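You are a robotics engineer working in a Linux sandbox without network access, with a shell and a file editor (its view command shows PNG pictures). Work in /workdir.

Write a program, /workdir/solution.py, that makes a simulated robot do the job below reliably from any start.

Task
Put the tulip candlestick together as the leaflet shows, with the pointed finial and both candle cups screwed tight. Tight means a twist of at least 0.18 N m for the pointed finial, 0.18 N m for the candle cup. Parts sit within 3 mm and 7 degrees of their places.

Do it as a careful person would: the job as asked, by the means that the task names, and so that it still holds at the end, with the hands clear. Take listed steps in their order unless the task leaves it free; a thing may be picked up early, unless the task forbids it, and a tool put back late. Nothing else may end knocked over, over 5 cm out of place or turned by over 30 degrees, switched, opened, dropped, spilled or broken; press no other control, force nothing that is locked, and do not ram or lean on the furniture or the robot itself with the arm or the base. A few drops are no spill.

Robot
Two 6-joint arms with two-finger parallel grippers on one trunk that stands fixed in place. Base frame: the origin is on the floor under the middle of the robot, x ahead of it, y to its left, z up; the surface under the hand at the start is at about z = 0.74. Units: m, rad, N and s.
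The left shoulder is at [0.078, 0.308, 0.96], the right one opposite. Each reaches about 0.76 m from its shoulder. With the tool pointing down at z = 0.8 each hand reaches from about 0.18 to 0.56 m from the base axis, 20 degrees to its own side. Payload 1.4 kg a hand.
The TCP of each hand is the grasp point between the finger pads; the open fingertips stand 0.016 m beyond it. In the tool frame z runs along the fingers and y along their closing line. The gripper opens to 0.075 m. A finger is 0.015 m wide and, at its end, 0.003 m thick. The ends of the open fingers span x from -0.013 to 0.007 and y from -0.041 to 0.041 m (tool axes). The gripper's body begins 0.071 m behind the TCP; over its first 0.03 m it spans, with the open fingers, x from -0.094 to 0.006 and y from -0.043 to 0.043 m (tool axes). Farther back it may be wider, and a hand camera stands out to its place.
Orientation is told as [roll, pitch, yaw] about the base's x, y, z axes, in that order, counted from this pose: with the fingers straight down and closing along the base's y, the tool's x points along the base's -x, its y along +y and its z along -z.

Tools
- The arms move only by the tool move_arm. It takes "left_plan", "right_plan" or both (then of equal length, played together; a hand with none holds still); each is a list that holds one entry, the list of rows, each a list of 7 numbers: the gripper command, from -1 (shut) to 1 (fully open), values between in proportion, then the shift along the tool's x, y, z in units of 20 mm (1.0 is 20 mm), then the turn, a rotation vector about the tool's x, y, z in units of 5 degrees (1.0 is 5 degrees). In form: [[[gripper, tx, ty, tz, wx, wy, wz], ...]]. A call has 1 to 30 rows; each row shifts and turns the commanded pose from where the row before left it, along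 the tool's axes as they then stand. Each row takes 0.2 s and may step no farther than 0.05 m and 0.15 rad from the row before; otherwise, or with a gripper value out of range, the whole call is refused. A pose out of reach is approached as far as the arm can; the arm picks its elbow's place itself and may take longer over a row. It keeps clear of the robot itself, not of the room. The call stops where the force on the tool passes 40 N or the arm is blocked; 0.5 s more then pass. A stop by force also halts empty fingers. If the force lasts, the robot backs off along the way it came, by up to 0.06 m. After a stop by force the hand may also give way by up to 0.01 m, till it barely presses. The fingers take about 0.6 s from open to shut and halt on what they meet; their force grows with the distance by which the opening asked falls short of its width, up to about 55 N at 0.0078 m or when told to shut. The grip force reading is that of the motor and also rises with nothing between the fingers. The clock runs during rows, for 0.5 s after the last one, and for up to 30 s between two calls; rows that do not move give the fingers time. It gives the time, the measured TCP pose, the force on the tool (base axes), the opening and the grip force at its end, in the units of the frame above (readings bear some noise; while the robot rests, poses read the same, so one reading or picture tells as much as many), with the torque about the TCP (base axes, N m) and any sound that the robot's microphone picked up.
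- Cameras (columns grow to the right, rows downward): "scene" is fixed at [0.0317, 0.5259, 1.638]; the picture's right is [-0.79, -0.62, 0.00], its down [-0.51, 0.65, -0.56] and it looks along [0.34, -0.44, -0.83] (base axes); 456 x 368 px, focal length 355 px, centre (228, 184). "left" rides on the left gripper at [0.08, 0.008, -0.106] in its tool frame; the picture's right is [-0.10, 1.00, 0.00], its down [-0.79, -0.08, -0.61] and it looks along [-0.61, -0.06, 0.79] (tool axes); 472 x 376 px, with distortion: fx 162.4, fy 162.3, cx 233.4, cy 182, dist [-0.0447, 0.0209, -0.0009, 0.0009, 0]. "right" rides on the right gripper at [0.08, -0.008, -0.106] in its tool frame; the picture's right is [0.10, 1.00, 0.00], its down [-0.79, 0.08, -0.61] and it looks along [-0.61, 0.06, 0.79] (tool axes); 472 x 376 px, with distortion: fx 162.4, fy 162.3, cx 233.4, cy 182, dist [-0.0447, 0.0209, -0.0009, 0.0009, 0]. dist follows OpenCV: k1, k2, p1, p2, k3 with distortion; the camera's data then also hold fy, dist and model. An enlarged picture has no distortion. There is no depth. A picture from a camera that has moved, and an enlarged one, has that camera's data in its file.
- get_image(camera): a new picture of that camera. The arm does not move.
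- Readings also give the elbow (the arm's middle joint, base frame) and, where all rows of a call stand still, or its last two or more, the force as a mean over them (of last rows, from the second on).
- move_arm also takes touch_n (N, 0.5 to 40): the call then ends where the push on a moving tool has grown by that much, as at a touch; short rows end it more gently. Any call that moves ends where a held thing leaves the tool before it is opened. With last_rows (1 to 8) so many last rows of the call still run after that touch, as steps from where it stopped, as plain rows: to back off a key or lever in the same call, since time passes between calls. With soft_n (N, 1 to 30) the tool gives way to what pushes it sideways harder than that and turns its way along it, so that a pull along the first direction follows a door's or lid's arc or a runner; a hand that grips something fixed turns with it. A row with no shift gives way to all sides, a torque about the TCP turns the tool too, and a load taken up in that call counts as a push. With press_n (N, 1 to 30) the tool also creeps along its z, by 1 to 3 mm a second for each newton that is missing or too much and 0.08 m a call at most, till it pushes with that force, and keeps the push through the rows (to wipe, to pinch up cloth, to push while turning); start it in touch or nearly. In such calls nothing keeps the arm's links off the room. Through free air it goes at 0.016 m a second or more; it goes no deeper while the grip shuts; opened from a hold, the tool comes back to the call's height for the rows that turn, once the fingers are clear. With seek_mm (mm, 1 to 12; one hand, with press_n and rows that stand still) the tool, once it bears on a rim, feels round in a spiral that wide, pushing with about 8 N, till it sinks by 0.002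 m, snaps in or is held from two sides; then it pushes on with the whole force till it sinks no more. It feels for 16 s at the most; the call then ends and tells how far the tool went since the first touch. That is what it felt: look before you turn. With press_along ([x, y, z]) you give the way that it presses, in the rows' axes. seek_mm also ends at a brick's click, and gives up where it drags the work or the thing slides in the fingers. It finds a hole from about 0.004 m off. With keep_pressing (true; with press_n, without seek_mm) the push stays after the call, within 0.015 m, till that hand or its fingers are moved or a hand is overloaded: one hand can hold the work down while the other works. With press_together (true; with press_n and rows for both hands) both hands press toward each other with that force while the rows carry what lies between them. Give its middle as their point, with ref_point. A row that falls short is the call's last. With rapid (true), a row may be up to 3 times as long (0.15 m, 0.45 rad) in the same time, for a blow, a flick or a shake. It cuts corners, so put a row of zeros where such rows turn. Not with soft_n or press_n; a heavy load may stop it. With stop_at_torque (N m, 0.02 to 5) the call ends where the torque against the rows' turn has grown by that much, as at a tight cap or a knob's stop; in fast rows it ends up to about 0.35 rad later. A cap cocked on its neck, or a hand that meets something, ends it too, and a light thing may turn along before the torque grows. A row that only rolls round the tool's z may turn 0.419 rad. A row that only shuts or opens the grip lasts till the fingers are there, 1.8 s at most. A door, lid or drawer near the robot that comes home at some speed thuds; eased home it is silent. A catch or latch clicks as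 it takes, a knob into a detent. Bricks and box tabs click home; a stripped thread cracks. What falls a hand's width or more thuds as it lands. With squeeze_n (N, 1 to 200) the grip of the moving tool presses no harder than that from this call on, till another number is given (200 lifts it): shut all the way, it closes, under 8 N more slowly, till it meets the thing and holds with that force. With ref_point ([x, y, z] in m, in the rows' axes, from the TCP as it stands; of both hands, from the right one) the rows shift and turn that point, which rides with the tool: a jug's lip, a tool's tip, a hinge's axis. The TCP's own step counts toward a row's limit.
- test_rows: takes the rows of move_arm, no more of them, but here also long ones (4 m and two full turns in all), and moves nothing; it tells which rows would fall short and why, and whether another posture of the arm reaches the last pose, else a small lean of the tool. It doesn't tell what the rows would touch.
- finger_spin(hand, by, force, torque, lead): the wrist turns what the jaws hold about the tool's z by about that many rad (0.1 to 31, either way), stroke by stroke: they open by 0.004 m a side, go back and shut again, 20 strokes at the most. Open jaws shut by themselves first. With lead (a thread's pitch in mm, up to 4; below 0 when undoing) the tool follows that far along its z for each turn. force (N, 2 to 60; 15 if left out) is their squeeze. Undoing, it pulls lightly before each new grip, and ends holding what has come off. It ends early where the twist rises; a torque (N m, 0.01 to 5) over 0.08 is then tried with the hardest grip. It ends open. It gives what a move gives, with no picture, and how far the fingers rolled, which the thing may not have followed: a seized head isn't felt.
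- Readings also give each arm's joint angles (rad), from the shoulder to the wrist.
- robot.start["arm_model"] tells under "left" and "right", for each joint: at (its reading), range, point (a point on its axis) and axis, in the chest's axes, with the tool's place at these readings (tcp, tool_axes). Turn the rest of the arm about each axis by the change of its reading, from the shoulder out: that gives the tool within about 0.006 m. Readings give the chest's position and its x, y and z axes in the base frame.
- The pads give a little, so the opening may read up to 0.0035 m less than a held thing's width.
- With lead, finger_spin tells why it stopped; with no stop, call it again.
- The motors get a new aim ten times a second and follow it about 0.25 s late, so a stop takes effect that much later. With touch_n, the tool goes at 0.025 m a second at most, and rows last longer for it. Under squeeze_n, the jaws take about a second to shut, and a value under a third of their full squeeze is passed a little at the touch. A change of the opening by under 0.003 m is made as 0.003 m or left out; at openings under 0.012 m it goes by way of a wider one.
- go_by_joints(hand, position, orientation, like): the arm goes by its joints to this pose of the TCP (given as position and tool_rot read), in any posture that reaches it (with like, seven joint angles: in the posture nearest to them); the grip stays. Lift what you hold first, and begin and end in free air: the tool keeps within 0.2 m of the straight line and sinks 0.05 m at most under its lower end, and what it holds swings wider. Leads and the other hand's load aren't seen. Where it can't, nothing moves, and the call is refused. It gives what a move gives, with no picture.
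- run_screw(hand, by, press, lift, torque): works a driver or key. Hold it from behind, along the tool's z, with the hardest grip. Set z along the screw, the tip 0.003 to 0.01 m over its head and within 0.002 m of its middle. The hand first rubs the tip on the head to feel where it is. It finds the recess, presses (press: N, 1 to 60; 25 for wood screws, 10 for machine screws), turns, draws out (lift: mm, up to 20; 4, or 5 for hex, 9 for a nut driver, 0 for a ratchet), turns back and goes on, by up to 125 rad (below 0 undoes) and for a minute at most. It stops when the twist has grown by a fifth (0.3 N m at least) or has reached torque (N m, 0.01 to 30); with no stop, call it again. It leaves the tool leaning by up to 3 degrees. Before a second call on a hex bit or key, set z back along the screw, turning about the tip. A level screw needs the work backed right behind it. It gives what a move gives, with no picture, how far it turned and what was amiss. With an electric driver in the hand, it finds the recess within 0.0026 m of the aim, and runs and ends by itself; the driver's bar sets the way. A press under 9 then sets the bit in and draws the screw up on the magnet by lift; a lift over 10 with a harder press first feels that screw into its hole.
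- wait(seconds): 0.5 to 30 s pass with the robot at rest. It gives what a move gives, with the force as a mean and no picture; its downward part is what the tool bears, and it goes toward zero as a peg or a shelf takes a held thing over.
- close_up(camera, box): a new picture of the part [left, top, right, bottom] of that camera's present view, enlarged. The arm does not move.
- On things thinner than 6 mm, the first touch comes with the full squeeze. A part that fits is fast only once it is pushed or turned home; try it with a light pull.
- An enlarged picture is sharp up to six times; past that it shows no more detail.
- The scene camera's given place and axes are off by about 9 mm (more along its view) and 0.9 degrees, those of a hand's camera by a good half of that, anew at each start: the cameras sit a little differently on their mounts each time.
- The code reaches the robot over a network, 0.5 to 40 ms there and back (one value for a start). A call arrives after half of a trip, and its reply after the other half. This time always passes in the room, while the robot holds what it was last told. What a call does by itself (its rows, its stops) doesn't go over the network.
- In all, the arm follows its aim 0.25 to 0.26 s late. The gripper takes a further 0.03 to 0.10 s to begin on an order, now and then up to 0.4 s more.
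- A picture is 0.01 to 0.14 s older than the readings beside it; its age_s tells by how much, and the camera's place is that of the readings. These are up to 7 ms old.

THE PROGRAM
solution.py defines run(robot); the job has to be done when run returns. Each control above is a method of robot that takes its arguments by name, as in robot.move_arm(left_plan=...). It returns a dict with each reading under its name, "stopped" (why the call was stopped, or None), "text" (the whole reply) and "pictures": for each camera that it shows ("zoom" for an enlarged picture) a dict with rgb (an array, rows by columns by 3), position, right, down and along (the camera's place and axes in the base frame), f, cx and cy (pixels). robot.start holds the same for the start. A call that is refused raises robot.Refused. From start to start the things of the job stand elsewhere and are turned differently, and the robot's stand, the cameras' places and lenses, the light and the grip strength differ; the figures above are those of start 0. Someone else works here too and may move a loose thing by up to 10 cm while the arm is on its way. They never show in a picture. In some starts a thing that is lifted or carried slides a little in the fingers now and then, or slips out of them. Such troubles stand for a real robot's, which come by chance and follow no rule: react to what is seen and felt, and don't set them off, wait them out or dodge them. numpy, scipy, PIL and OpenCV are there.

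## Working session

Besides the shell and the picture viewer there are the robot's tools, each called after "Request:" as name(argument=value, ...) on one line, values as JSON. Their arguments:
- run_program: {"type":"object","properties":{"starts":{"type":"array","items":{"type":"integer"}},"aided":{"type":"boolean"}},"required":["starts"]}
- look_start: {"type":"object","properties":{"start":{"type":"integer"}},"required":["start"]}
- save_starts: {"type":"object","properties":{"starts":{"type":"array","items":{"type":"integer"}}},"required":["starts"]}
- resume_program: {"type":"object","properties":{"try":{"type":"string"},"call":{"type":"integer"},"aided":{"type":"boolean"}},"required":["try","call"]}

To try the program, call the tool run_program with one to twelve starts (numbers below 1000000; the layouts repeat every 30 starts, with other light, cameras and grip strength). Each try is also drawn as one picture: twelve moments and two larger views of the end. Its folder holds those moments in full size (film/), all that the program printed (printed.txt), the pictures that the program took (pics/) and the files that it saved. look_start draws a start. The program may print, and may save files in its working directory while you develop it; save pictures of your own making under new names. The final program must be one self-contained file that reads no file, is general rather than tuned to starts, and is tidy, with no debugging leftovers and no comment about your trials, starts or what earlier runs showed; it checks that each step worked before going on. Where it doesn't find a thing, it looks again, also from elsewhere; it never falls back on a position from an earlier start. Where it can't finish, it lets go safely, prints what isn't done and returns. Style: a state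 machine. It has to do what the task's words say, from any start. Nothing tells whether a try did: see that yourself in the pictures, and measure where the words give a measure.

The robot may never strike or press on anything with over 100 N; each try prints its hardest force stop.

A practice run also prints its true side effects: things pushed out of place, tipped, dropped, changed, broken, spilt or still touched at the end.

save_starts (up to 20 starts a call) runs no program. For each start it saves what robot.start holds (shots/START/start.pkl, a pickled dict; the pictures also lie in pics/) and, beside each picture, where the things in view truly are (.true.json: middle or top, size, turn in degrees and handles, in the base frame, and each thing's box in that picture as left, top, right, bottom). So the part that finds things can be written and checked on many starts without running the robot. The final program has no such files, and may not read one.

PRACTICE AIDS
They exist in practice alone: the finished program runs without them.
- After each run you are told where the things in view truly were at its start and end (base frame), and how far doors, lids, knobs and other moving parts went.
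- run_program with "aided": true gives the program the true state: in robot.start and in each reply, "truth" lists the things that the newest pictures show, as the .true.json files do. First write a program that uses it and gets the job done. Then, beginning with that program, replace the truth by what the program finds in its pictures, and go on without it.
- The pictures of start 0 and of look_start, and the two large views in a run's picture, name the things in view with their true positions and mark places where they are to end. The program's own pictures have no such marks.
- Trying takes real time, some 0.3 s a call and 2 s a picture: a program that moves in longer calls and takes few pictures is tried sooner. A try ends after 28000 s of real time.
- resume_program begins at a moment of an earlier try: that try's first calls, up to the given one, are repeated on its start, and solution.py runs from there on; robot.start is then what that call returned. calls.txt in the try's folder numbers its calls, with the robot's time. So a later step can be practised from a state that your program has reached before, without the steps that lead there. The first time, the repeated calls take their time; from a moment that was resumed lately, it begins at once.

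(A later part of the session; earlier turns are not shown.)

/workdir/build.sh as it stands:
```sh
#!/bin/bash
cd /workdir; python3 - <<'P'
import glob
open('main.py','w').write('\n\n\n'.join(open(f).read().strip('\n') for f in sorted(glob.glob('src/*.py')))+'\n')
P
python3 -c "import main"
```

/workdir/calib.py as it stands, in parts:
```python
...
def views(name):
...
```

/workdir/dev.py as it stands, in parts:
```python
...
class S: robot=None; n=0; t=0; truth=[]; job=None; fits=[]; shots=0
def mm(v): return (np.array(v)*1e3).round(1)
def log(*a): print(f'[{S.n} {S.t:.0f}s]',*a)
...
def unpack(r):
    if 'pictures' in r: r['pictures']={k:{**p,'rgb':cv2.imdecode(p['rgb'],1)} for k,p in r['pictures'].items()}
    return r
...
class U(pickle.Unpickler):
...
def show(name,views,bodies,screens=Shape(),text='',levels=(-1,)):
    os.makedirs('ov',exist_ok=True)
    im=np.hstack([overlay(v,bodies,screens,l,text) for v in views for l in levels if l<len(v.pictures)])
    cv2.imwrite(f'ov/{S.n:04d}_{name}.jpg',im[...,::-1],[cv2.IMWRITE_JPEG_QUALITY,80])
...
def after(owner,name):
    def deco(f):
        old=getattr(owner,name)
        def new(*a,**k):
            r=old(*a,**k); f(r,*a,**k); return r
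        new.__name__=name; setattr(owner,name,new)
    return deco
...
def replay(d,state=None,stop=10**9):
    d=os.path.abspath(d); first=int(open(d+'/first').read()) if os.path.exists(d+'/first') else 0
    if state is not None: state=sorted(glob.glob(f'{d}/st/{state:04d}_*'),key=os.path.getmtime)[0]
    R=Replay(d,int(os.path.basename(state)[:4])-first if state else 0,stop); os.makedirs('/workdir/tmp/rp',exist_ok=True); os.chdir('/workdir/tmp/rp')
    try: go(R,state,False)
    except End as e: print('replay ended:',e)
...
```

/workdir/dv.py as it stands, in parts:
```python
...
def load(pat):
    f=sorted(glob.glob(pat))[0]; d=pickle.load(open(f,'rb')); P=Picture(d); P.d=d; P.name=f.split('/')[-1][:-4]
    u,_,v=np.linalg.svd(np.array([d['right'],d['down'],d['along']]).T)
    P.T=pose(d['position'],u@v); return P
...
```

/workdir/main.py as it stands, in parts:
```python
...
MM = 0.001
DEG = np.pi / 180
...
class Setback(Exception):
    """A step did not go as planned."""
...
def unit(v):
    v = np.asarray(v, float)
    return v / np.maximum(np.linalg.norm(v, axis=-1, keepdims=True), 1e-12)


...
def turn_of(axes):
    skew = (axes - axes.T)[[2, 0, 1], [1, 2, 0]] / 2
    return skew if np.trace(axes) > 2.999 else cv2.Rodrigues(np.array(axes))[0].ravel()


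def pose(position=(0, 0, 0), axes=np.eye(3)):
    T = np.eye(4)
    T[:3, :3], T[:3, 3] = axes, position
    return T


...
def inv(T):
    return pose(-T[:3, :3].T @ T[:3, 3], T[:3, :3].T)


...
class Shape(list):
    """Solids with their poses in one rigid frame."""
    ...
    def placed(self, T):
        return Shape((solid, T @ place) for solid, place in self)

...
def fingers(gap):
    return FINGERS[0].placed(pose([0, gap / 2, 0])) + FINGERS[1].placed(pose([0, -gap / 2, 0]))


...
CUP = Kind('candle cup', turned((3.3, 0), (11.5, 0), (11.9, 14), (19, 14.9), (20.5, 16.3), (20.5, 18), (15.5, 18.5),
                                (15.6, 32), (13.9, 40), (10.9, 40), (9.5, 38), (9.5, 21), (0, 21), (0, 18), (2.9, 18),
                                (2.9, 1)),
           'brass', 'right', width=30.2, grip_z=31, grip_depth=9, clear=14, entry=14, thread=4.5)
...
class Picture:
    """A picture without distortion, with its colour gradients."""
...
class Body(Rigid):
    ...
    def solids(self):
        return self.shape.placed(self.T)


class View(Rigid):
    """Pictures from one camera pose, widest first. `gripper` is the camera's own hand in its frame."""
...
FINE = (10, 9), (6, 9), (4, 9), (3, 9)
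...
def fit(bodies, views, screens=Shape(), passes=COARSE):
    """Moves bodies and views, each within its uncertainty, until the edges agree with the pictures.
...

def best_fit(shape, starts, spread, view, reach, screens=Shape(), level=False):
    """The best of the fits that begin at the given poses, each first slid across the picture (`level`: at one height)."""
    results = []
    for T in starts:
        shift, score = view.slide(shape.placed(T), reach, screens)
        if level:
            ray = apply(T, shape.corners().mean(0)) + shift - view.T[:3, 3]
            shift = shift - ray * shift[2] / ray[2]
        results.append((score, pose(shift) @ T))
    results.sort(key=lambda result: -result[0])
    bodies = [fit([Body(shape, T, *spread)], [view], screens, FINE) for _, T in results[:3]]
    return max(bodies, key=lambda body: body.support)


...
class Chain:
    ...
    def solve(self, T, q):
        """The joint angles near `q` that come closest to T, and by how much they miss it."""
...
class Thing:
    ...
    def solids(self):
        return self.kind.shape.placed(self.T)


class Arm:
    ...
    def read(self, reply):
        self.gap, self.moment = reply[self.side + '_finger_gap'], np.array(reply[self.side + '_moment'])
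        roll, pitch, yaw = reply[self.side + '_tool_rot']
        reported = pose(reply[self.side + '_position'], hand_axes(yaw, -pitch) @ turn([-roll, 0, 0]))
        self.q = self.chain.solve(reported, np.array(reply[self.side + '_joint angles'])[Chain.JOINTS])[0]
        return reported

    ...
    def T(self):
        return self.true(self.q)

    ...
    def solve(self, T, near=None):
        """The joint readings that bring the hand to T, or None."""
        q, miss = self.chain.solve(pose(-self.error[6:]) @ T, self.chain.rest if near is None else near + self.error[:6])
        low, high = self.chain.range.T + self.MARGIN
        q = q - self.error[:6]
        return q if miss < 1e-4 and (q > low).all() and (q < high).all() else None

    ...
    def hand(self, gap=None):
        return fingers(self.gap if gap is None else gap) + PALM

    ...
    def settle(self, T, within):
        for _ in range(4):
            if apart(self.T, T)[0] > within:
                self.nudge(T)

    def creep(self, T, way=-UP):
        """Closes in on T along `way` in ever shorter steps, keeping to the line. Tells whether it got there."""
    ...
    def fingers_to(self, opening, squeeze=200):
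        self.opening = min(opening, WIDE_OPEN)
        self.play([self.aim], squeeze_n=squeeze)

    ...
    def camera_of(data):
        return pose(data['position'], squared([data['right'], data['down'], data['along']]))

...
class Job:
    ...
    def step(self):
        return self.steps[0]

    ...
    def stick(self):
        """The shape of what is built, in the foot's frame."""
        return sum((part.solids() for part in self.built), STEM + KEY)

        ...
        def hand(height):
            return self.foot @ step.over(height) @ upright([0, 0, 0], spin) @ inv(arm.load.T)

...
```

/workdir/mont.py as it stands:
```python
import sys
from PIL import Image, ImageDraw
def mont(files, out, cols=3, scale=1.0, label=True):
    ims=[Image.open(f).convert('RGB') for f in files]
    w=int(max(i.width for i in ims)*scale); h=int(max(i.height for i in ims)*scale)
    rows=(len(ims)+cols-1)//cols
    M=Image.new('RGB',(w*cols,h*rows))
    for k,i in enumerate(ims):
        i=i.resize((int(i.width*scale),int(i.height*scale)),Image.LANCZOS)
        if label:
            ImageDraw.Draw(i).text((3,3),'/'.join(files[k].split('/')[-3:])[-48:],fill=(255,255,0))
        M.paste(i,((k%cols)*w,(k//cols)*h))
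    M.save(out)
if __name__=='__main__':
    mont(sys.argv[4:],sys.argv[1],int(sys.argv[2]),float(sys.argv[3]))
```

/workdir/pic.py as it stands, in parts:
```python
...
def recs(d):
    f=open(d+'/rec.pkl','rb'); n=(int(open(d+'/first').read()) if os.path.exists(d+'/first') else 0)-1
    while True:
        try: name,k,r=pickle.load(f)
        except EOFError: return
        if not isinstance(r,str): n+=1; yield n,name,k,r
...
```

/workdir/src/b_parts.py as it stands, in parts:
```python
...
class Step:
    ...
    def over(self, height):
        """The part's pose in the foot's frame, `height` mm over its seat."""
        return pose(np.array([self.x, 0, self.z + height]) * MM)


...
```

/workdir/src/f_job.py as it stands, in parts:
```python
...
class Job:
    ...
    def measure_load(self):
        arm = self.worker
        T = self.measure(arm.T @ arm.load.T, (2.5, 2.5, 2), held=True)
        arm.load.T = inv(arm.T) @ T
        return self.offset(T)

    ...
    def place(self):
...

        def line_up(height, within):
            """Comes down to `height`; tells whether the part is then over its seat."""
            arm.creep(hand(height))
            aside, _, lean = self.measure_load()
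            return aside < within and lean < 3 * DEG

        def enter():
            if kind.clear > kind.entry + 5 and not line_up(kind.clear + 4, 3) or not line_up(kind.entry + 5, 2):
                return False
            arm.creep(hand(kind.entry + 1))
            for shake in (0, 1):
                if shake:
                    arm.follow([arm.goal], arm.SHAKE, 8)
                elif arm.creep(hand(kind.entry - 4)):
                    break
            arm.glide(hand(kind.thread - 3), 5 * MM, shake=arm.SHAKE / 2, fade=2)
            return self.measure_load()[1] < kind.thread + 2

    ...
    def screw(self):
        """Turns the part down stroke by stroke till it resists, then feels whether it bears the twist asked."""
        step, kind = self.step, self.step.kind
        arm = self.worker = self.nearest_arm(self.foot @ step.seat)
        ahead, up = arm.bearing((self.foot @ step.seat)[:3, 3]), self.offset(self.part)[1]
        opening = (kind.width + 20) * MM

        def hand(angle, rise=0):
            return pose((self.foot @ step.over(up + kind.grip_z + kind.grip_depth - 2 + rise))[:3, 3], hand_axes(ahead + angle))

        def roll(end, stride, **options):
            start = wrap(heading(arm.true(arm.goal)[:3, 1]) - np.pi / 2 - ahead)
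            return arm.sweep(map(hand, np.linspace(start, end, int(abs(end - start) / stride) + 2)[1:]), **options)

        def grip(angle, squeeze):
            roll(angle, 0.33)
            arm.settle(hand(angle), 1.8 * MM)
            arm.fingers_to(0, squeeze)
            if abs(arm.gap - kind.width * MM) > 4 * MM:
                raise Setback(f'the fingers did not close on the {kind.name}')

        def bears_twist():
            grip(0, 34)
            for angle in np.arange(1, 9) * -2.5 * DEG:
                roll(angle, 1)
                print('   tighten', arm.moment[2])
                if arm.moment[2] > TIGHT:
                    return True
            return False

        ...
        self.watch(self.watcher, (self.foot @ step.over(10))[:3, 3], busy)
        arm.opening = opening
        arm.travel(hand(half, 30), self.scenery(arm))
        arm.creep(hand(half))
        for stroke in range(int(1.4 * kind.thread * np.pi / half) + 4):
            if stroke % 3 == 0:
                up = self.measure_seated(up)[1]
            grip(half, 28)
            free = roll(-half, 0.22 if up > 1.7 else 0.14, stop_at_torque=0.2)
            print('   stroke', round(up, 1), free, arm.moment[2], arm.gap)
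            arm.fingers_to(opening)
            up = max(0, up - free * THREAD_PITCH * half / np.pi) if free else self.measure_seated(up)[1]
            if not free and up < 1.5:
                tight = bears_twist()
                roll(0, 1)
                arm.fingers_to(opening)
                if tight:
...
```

```bash
cd /workdir; cat > t7.py <<'P'
import dev,hooks,sys
from dev import *
@after(Job,'measure')
def _(r,j,*a,**k):
    (p,s),views,sc=S.lastfit; w=j.worker
    f=Body(fingers(w.gap),w.T,3,3,0.3,0.3); v=View(views[1].T,views[1].pictures,views[1].gripper)
    show('fing0',[v],[f],p.solids()+s.solids()); T0=f.T
    fit([f],[v],p.solids()+s.solids(),FINE)
    log('fingers seen off by (base)',mm(f.T[:3,3]-T0[:3,3]),'tool',mm((inv(T0)@f.T)[:3,3]),round(f.support,2),f.count)
dev.replay(sys.argv[1],int(sys.argv[2]))
P
python3 t7.py runs/024_start17 583 | grep -e fingers -e == | cut -c1-150;  python3 mont.py tmp/a.png 3 0.65 tmp/rp/ov/0{658,695,773}_fing0.jpg
```

```text
[583 0s] == fetch candle cup real 0
[600 574s] == place candle cup real 1
[606 581s] fingers seen off by (base) [ 0.4  1.7 -3.4] tool [-0.9  0.7  3.7] 0.46 262
[613 585s] fingers seen off by (base) [ 0.6 -1.   2. ] tool [ 0.1 -1.1 -2.1] 0.28 283
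[623 591s] fingers seen off by (base) [-0.1  2.2 -3.1] tool [-1.1  1.3  3.4] 0.44 293
[634 599s] fingers seen off by (base) [ 0.9 -1.3  1.9] tool [ 0.1 -1.5 -2. ] 0.3 272
[641 603s] fingers seen off by (base) [ 1.1 -1.7  1.9] tool [ 0.4 -1.8 -2.1] 0.33 268
[643 606s] == check candle cup real 4
[647 606s] fingers seen off by (base) [-0.2  0.9  1.2] tool [-0.9  0.7 -1. ] 0.31 270
[647 606s] == screw candle cup real 5
[658 620s] fingers seen off by (base) [-1.7 -1.9  0.6] tool [ 2.4  0.7 -0.5] 0.54 308
[679 652s] fingers seen off by (base) [-4.  -4.4  0.9] tool [-5.9  0.7 -1. ] 0.42 362
[695 685s] fingers seen off by (base) [-3.8 -4.3  0.9] tool [-5.7  0.8 -1. ] 0.42 356
[707 704s] fingers seen off by (base) [-2.2 -4.1  1. ] tool [ 3.4 -3.2 -0.9] 0.45 307
[717 715s] == step_done candle cup real 9
[717 715s] == next_step candle cup real 9
[717 715s] == fetch candle cup real 9
[734 731s] == place candle cup real 9
[740 736s] fingers seen off by (base) [-0.9  0.7 -3.2] tool [0.9 1.1 3.1] 0.39 200
[747 740s] fingers seen off by (base) [-0.7  0.6 -3.1] tool [0.8 1.  3. ] 0.39 219
[756 746s] fingers seen off by (base) [-0.4  0.9 -3.1] tool [0.5 1.  3.1] 0.4 254
[758 749s] == check candle cup real 11
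[762 749s] fingers seen off by (base) [-1.   1.1 -3.1] tool [0.7 1.5 3. ] 0.4 218
[762 749s] == screw candle cup real 12
[773 761s] fingers seen off by (base) [-0.9  1.3 -4.5] tool [-1.6 -0.3  4.4] 0.38 428
Setback in screw: the fingers did not close on the candle cup
```

View /workdir/tmp/a.png

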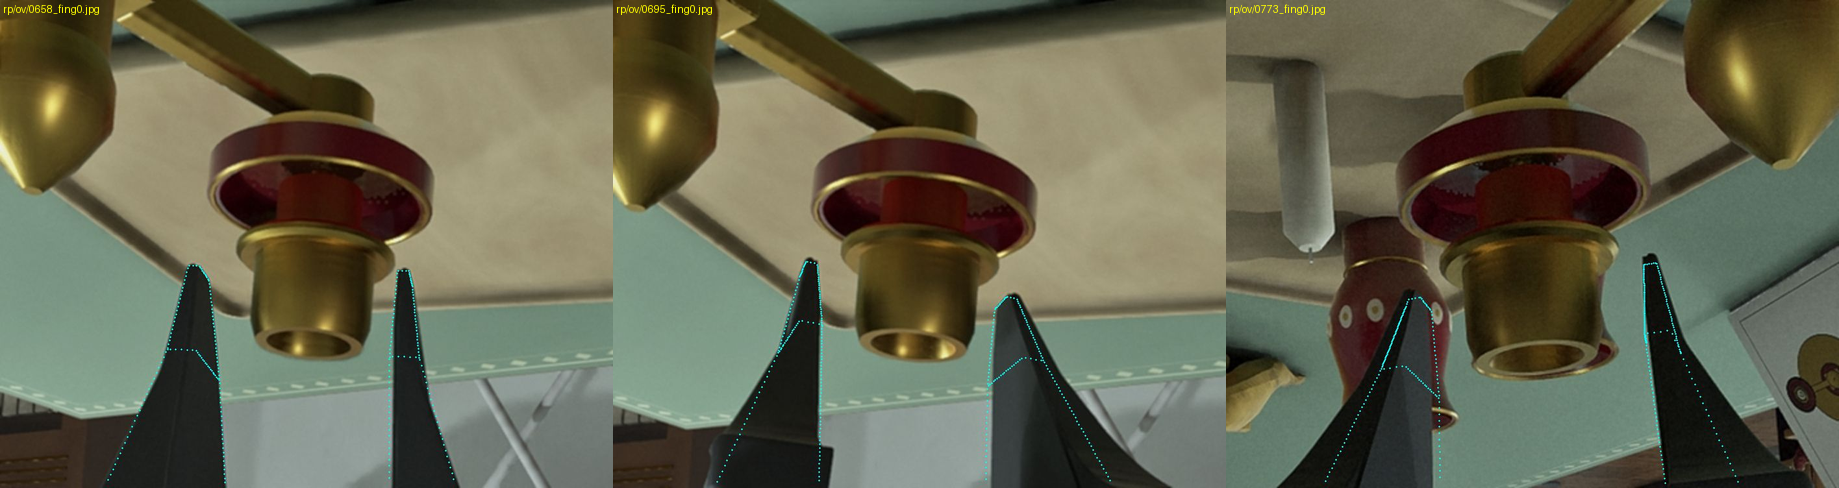

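```bash
cd /workdir; grep -h mount runs/0{15,17,18,19,20}*/log.txt | cut -c1-150; cat > t8.py <<'P'
import dev,hooks,sys
from dev import *
@after(M,'best_fit')
def _(b,shape,starts,spread,view,*a,**k):
    log('sup',round(b.support,2),b.count); show('tune',[view],[b],levels=(0,1))
    for sh in (-4,-2,0,2,4):
        ray=unit(b.T[:3,3]-view.T[:3,3])
        c=fit([Body(shape,pose(sh*MM*ray)@b.T,4,4,0.35,0.35)],[view],passes=FINE); log('   ',sh,round(c.support,3),mm((inv(b.T)@c.T)[:3,3]),np.degrees(turn_of((inv(b.T)@c.T)[:3,:3])))
dev.replay(sys.argv[1],None,9)
P
python3 t8.py runs/020_start17 | cut -c1-150;  python3 mont.py tmp/a.png 1 1 tmp/rp/ov/*_tune.jpg
```

```text
[4 2s] mount left [-1.   2.3  5.2] [-0.2  0.   0.5] [90.  90.3 90.6]
[8 4s] mount right [-3.3  5.9 -5.2] [-0.3  0.1  0.3] [105.9 108.3 107.5]
[4 2s] mount left [ 1.6  1.1 -2. ] [-0.3 -0.1 -0.1] [98.2 97.7 94.3]
[8 4s] mount right [  2.9  -3.2 -10. ] [ 0.  -0.  -0.1] [92.3 92.9 92. ]
[4 2s] mount left [-1.   2.3  5.3] [-0.2  0.   0.4] [90.  90.9 90.6]
[8 4s] mount right [-3.3  5.9 -5.2] [-0.3  0.1  0.3] [105.9 108.3 107.5]
[4 2s] mount left [ 1.6  1.1 -2. ] [-0.3 -0.1 -0.1] [98.2 97.  94.3]
[8 4s] mount right [  2.9  -3.2 -10. ] [ 0.  -0.  -0.1] [92.3 92.9 92. ]
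[4 2s] mount left [ 1.7  1.1 -2. ] [-0.3 -0.2 -0.1] [98.2 97.7 95. ]
[8 4s] mount right [  2.9  -3.2 -10. ] [ 0.1 -0.  -0.1] [92.3 92.9 92. ]
[4 2s] mount left [ 6.1 -0.9  4.2] [-0.  -0.  -0.2] [97.3 97.7 95. ]
[8 5s] mount right [-0.7 -4.9 -1.1] [-0.4  0.1  0.3] [92.3 91.5 91.3]
[0 0s] == prepare ball real 0
[4 2s] sup 0.51 583
[4 2s]     -4 0.517 [ 0. -0. -0.] [-0.1  0.1 -0.1]
[4 2s]     -2 0.517 [ 0. -0.  0.] [-0.1  0.1 -0.1]
[4 2s]     0 0.517 [ 0. -0.  0.] [-0.1  0.1 -0.1]
[4 2s]     2 0.517 [ 0. -0.  0.] [-0.1  0.1 -0.1]
[4 2s]     4 0.517 [ 0. -0.  0.] [-0.1  0.1 -0.1]
[4 2s] mount left [ 1.7  1.1 -2. ] [-0.3 -0.2 -0.1] [98.2 97.7 95. ]
[8 4s] sup 0.45 498
[8 4s]     -4 0.453 [-0.  0.  0.] [-0. -0.  0.]
[8 4s]     -2 0.454 [-0.  0.  0.] [-0. -0.  0.]
[8 4s]     0 0.454 [-0.  0.  0.] [-0. -0.  0.]
[8 4s]     2 0.455 [-0.  0.  0.] [-0. -0.  0.]
[8 4s]     4 0.456 [-0.   0.   0.1] [-0. -0.  0.]
[8 4s] mount right [  2.9  -3.2 -10. ] [ 0.1 -0.  -0.1] [92.3 92.9 92. ]
[8 4s] == find_foot ball real 1
replay ended: stop
```

View /workdir/tmp/a.png

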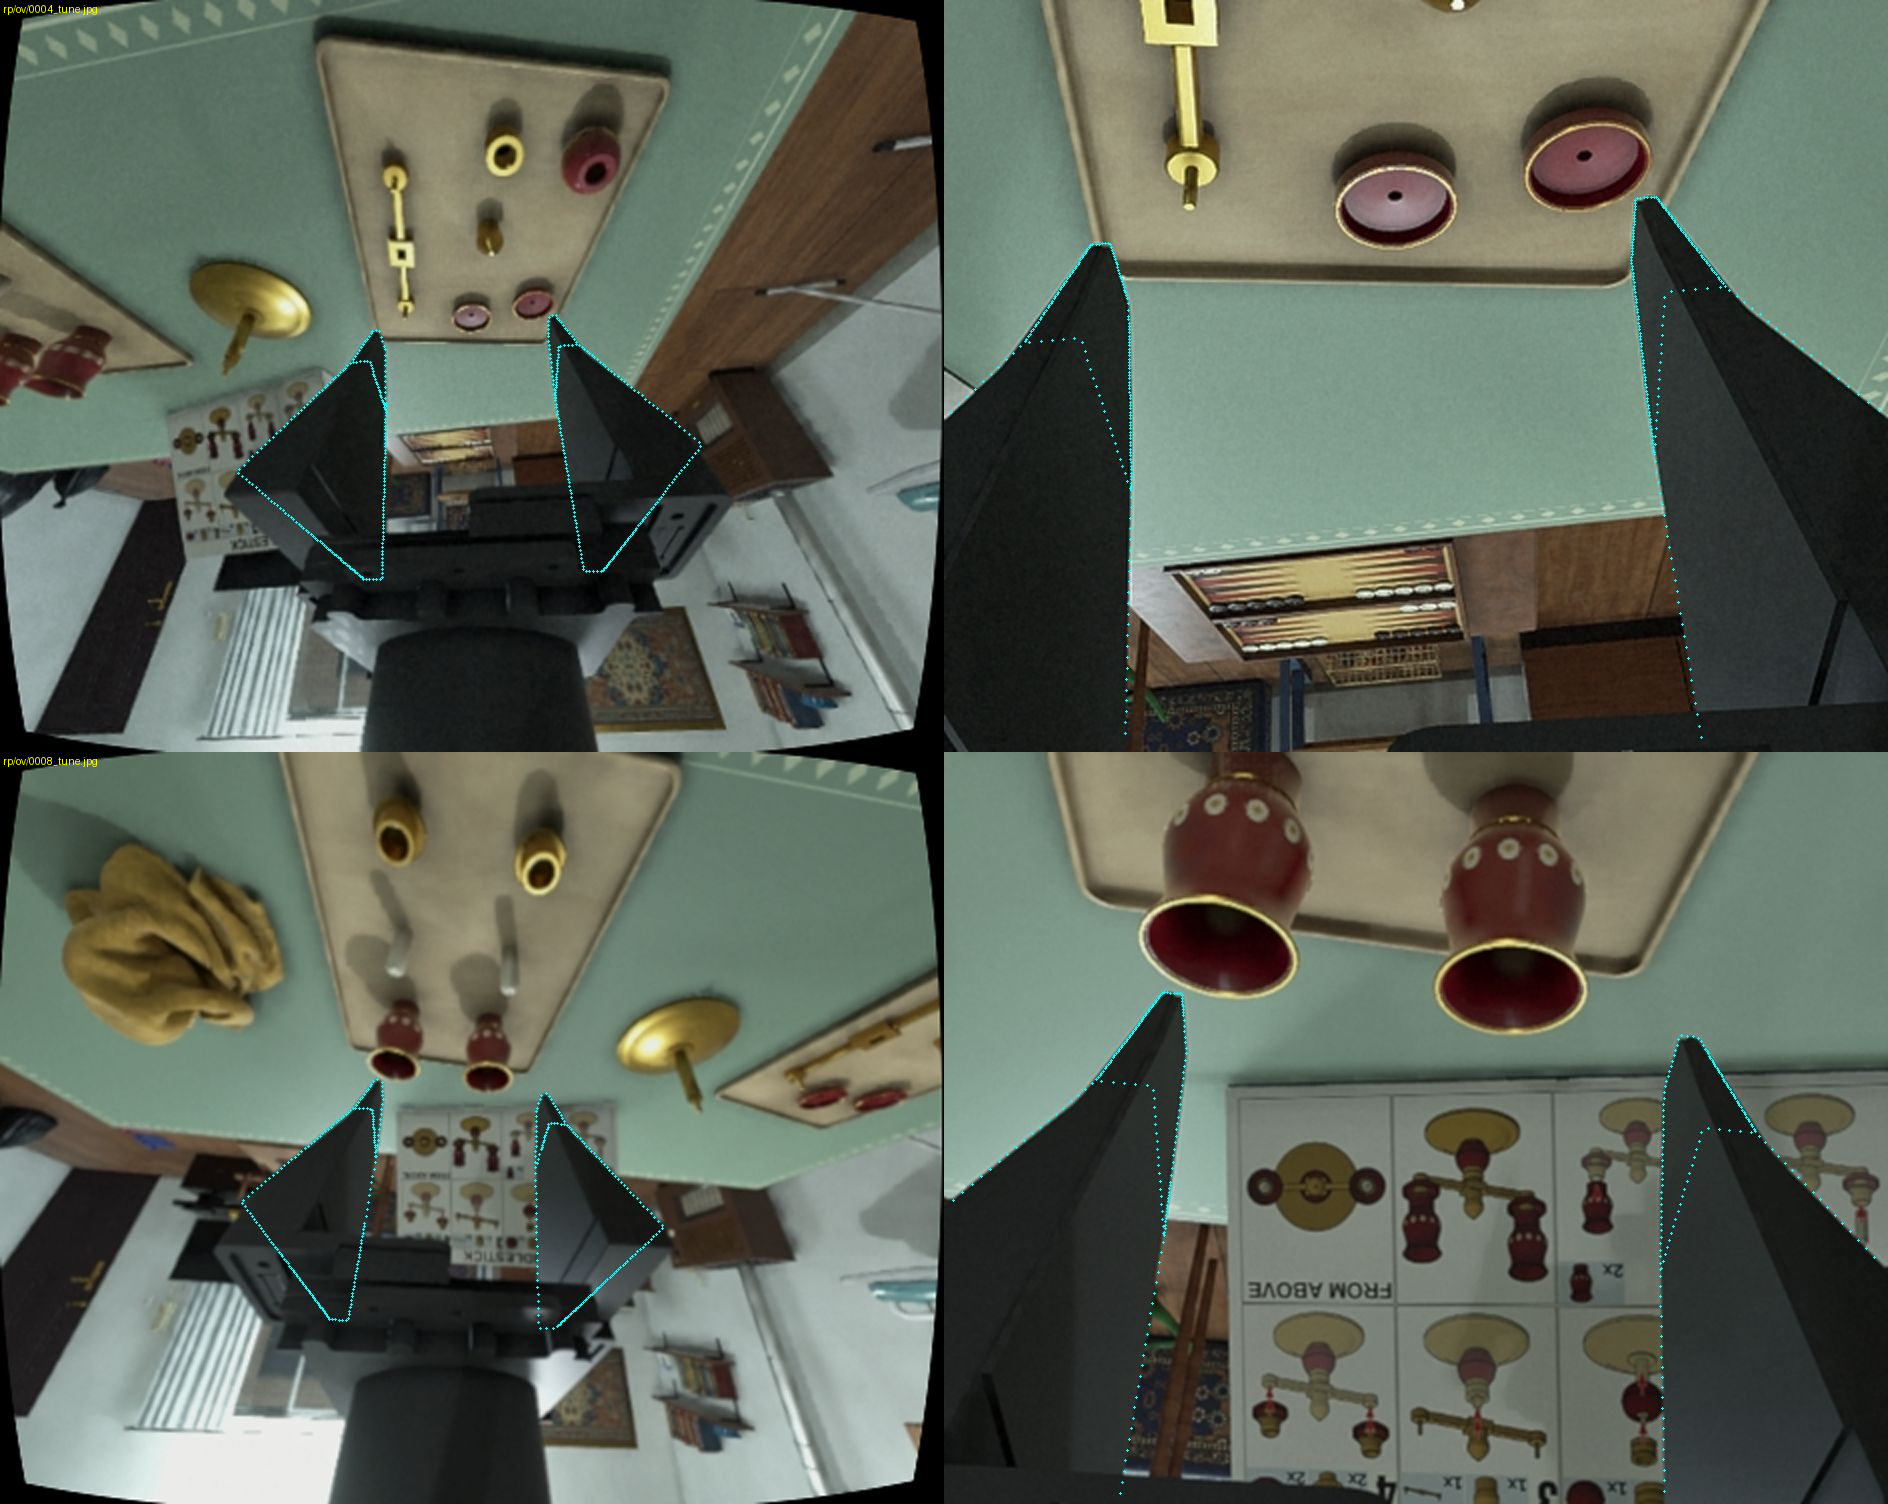

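```bash
cd /workdir; cat > t9.py <<'P'
import dev,pic,sys,glob,pickle,copy
from dev import *
# fit fingers + stick in recorded pairs of views, independent of program flow
d,statef,n=sys.argv[1],sys.argv[2],int(sys.argv[3])
j=U(open(statef,'rb')).load()
R={k:(name,kk,unpack(r)) for k,name,kk,r in pic.recs(d) if n-3<=k<=n}
gaps={}
for k,name,kk,r in pic.recs(d):
    if k>n: break
    if name=='move_arm': gaps={s:r[s+'_finger_gap'] for s in('left','right')}
views=[];arms=[]
for k in(n-3,n-1):
    side=R[k][1]['camera']; a=next(a for a in j.arms if a.side==side); a.gap=gaps[side]; data=R[k][2]['pictures'][side]
    a.q=a.chain.solve(a.camera_of(data)@inv(a.given_mount),a.q)[0]; arms.append(a)
    views.append(View(a.T@a.mount,[Picture(data,a.balance),Picture(R[k+1][2]['pictures']['zoom'],a.balance)],a.hand().placed(inv(a.mount))))
w=arms[0]; print(w.side,w.gap,[p.f for v in views for p in v.pictures])
shape=j.stick()+CUP.shape.placed(j.step.over(float(sys.argv[4])))
for v,a in zip(views,arms):
    s=Body(shape,j.foot,3,3,0.3,1.5); fit([s],[v],w.hand().placed(w.T) if a is not w else Shape()); print(a.side,'alone stick',mm((s.T@j.step.seat)[:3,3]),round(s.support,2))
    if a is w:
        g=v.gripper; v.gripper=Shape(); f=Body(fingers(w.gap),w.T,3,3,0.3,0.3); fit([f],[v],passes=FINE); print(' own fingers',mm((inv(w.T)@f.T)[:3,3]),round(f.support,2)); show('own',[v],[f,s]); v.gripper=g
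    else:
        f=Body(fingers(w.gap),pose((s.T@j.step.seat)[:3,3]-seat0)@w.T,3,3,0.3,0.3); T0=f.T; fit([f],[v],s.solids()); print(' other sees fingers',mm((inv(T0)@f.T)[:3,3]),round(f.support,2)); show('oth',[v],[f,s])
    seat0=(s.T@j.step.seat)[:3,3]
P
rm -rf ov; python3 t9.py runs/024_start17 runs/024_start17/st/0647_screw.pkl 658 4; python3 t9.py runs/024_start17 runs/024_start17/st/0762_screw.pkl 773 4; python3 mont.py tmp/a.png 2 1 ov/*; rm -rf ov
```

```text
left 0.0508 [162.4, 564.8, 162.4, 957.4]
left alone stick [337.2  86.6 856.4] 0.49
 own fingers [-0.3 -0.1  0.4] 0.51
right alone stick [339.6  87.7 857.1] 0.5
 other sees fingers [ 1.   0.7 -0.3] 0.51
right 0.0518 [162.4, 591.4, 162.4, 958.7]
right alone stick [361.5 -85.  855. ] 0.46
 own fingers [-0.1  0.   0.4] 0.45
left alone stick [363.1 -83.1 856.9] 0.46
 other sees fingers [-1.5 -0.6  3.5] 0.34
```

View /workdir/tmp/a.png

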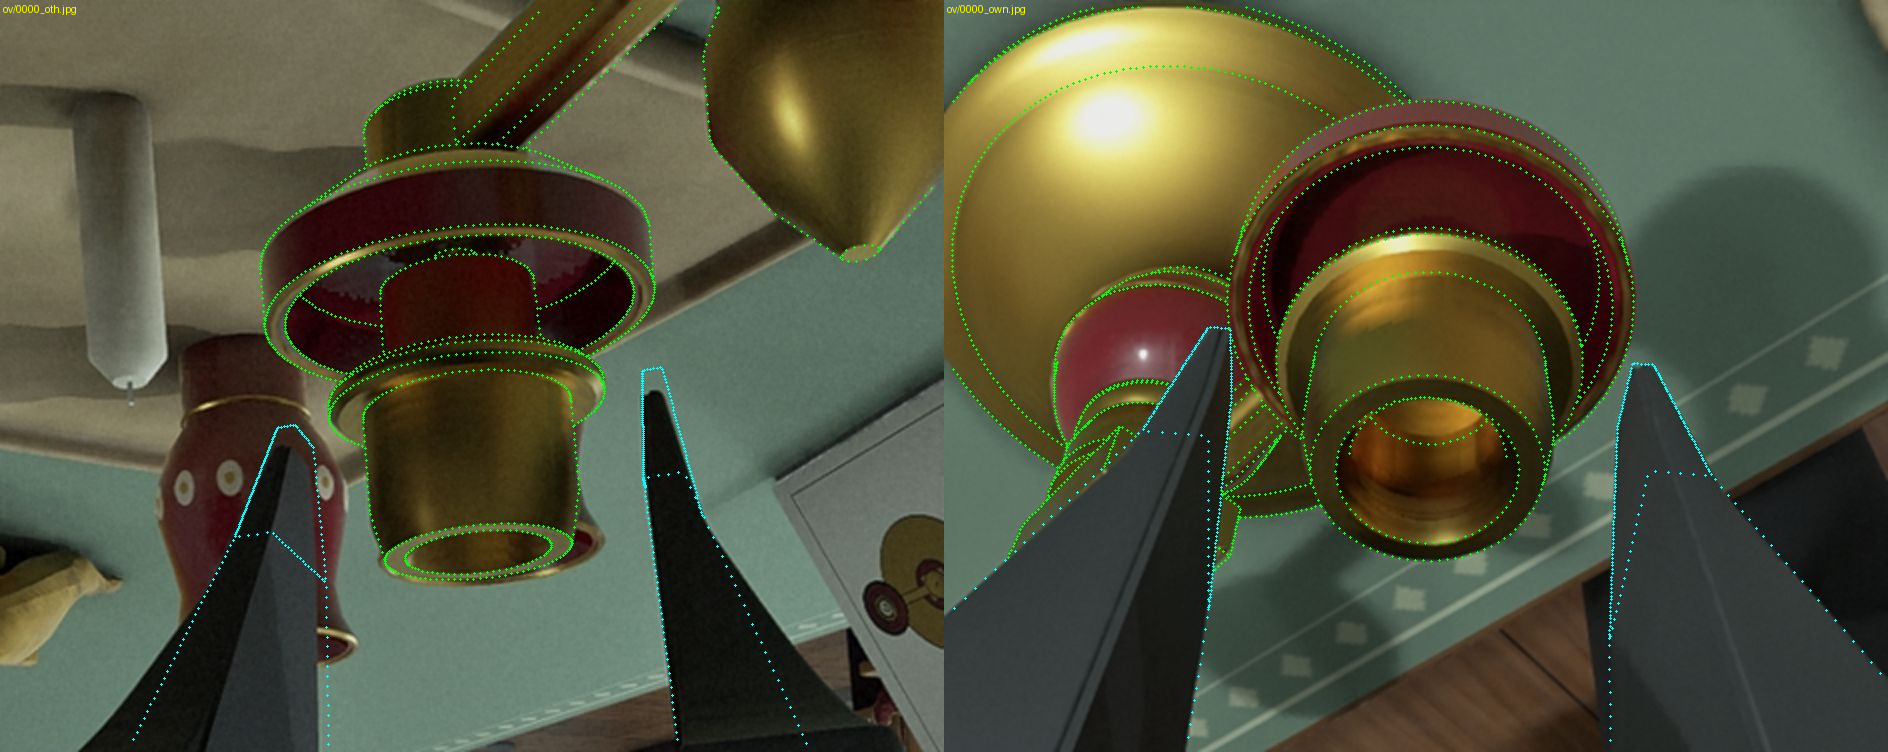

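```bash
cd /workdir; python3 - <<'P'
s=open('src/f_job.py').read()
old=s[s.index("        def line_up(height, within):"):s.index("            arm.creep(hand(kind.entry + 1))")]
new='''        def enter():
            for height in [kind.clear + 6] * (kind.clear > kind.entry + 5) + [kind.entry + 7]:
                arm.creep(hand(height))
                aside, up, lean = self.measure_load()
                if aside > 4.5 or lean > 5 * DEG:
                    return False
'''
s=s.replace(old,new)
s=s.replace("step.over(up + kind.grip_z + kind.grip_depth - 2 + rise)","step.over(up + height + rise)")
s=s.replace("        opening = (kind.width + 20) * MM\n\n        def hand(angle","        opening, height = (kind.width + 20) * MM, kind.grip_z + kind.grip_depth\n\n        def hand(angle")
old=s[s.index("        def grip(angle, squeeze):"):s.index("        def bears_twist")]
new='''        def grip(angle, squeeze):
            nonlocal height
            roll(angle, 0.33)
            for _ in range(3):
                arm.settle(hand(angle), 2 * MM)
                arm.fingers_to(0, squeeze)
                excess = arm.gap / MM - kind.width
                if abs(excess) < 3:
                    return
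                arm.fingers_to(opening)
                height += 2.1 * np.sign(excess)
            raise Setback(f'the fingers did not close on the {kind.name}')

'''
s=s.replace(old,new)
s=s.replace("stop_at_torque=0.2)","stop_at_torque=0.2)").replace("roll(-half, 0.22 if up > 1.7 else 0.14,","roll(-half, 0.22 if up > 1.2 else 0.16,")
open('src/f_job.py','w').write(s)
P
./build.sh
```

```text
(no output)
```

Request:
resume_program(try="020_start17", call=583, aided=true)

```text
start 17: the program ran to its end; ended at 1019 s after 444 calls; force stops 0; side effects: none; picture: runs/025_start17/film.png
truly, at the start (base frame, m): candlestick foot middle [0.487, 0.001, 0.8], turned -74.0 degrees; red glass ball middle [0.358, 0.424, 0.767], turned -103.0 degrees; brass collar middle [0.34, 0.347, 0.758], turned -103.0 degrees; candlestick arm middle [0.43, 0.226, 0.764], turned -13.0 degrees; drip dish middle [0.543, 0.381, 0.754], turned -103.0 degrees; short candle middle [0.393, -0.252, 0.778], turned -92.0 degrees; tulip shade middle [0.498, -0.256, 0.792], turned -92.0 degrees; drip dish middle [0.553, 0.293, 0.754], turned -103.0 degrees; short candle middle [0.389, -0.364, 0.778], turned -92.0 degrees; tulip shade middle [0.494, -0.368, 0.792], turned -92.0 degrees; pointed finial middle [0.423, 0.328, 0.768], turned -103.0 degrees; candle cup middle [0.303, -0.249, 0.766], turned -92.0 degrees; candle cup middle [0.299, -0.361, 0.766], turned -92.0 degrees; right candlestick tray middle [0.411, -0.309, 0.747], turned -92.0 degrees; left candlestick tray middle [0.45, 0.312, 0.747], turned -103.0 degrees
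truly, at the end (base frame, m): candlestick foot middle [0.349, -0.002, 0.8], turned -81.0 degrees; red glass ball middle [0.35, -0.002, 0.789], turned -175.0 degrees; brass collar middle [0.349, -0.002, 0.822], turned -159.0 degrees; candlestick arm middle [0.349, -0.002, 0.852], turned -83.0 degrees; drip dish middle [0.36, -0.087, 0.856], turned -165.0 degrees; short candle middle [0.359, -0.086, 0.907], turned -65.0 degrees; tulip shade middle [0.359, -0.086, 0.921], turned -63.0 degrees; drip dish middle [0.339, 0.082, 0.856], turned -142.0 degrees; tulip shade middle [0.339, 0.083, 0.921], turned -30.0 degrees; pointed finial middle [0.349, -0.002, 0.87], turned -172.0 degrees; candle cup middle [0.359, -0.086, 0.876], turned -75.0 degrees; candle cup middle [0.339, 0.082, 0.876], turned -26.0 degrees; right candlestick tray middle [0.411, -0.309, 0.747], turned -92.0 degrees; left candlestick tray middle [0.45, 0.312, 0.747], turned -103.0 degrees
[1027 1019s] END real 1120
```

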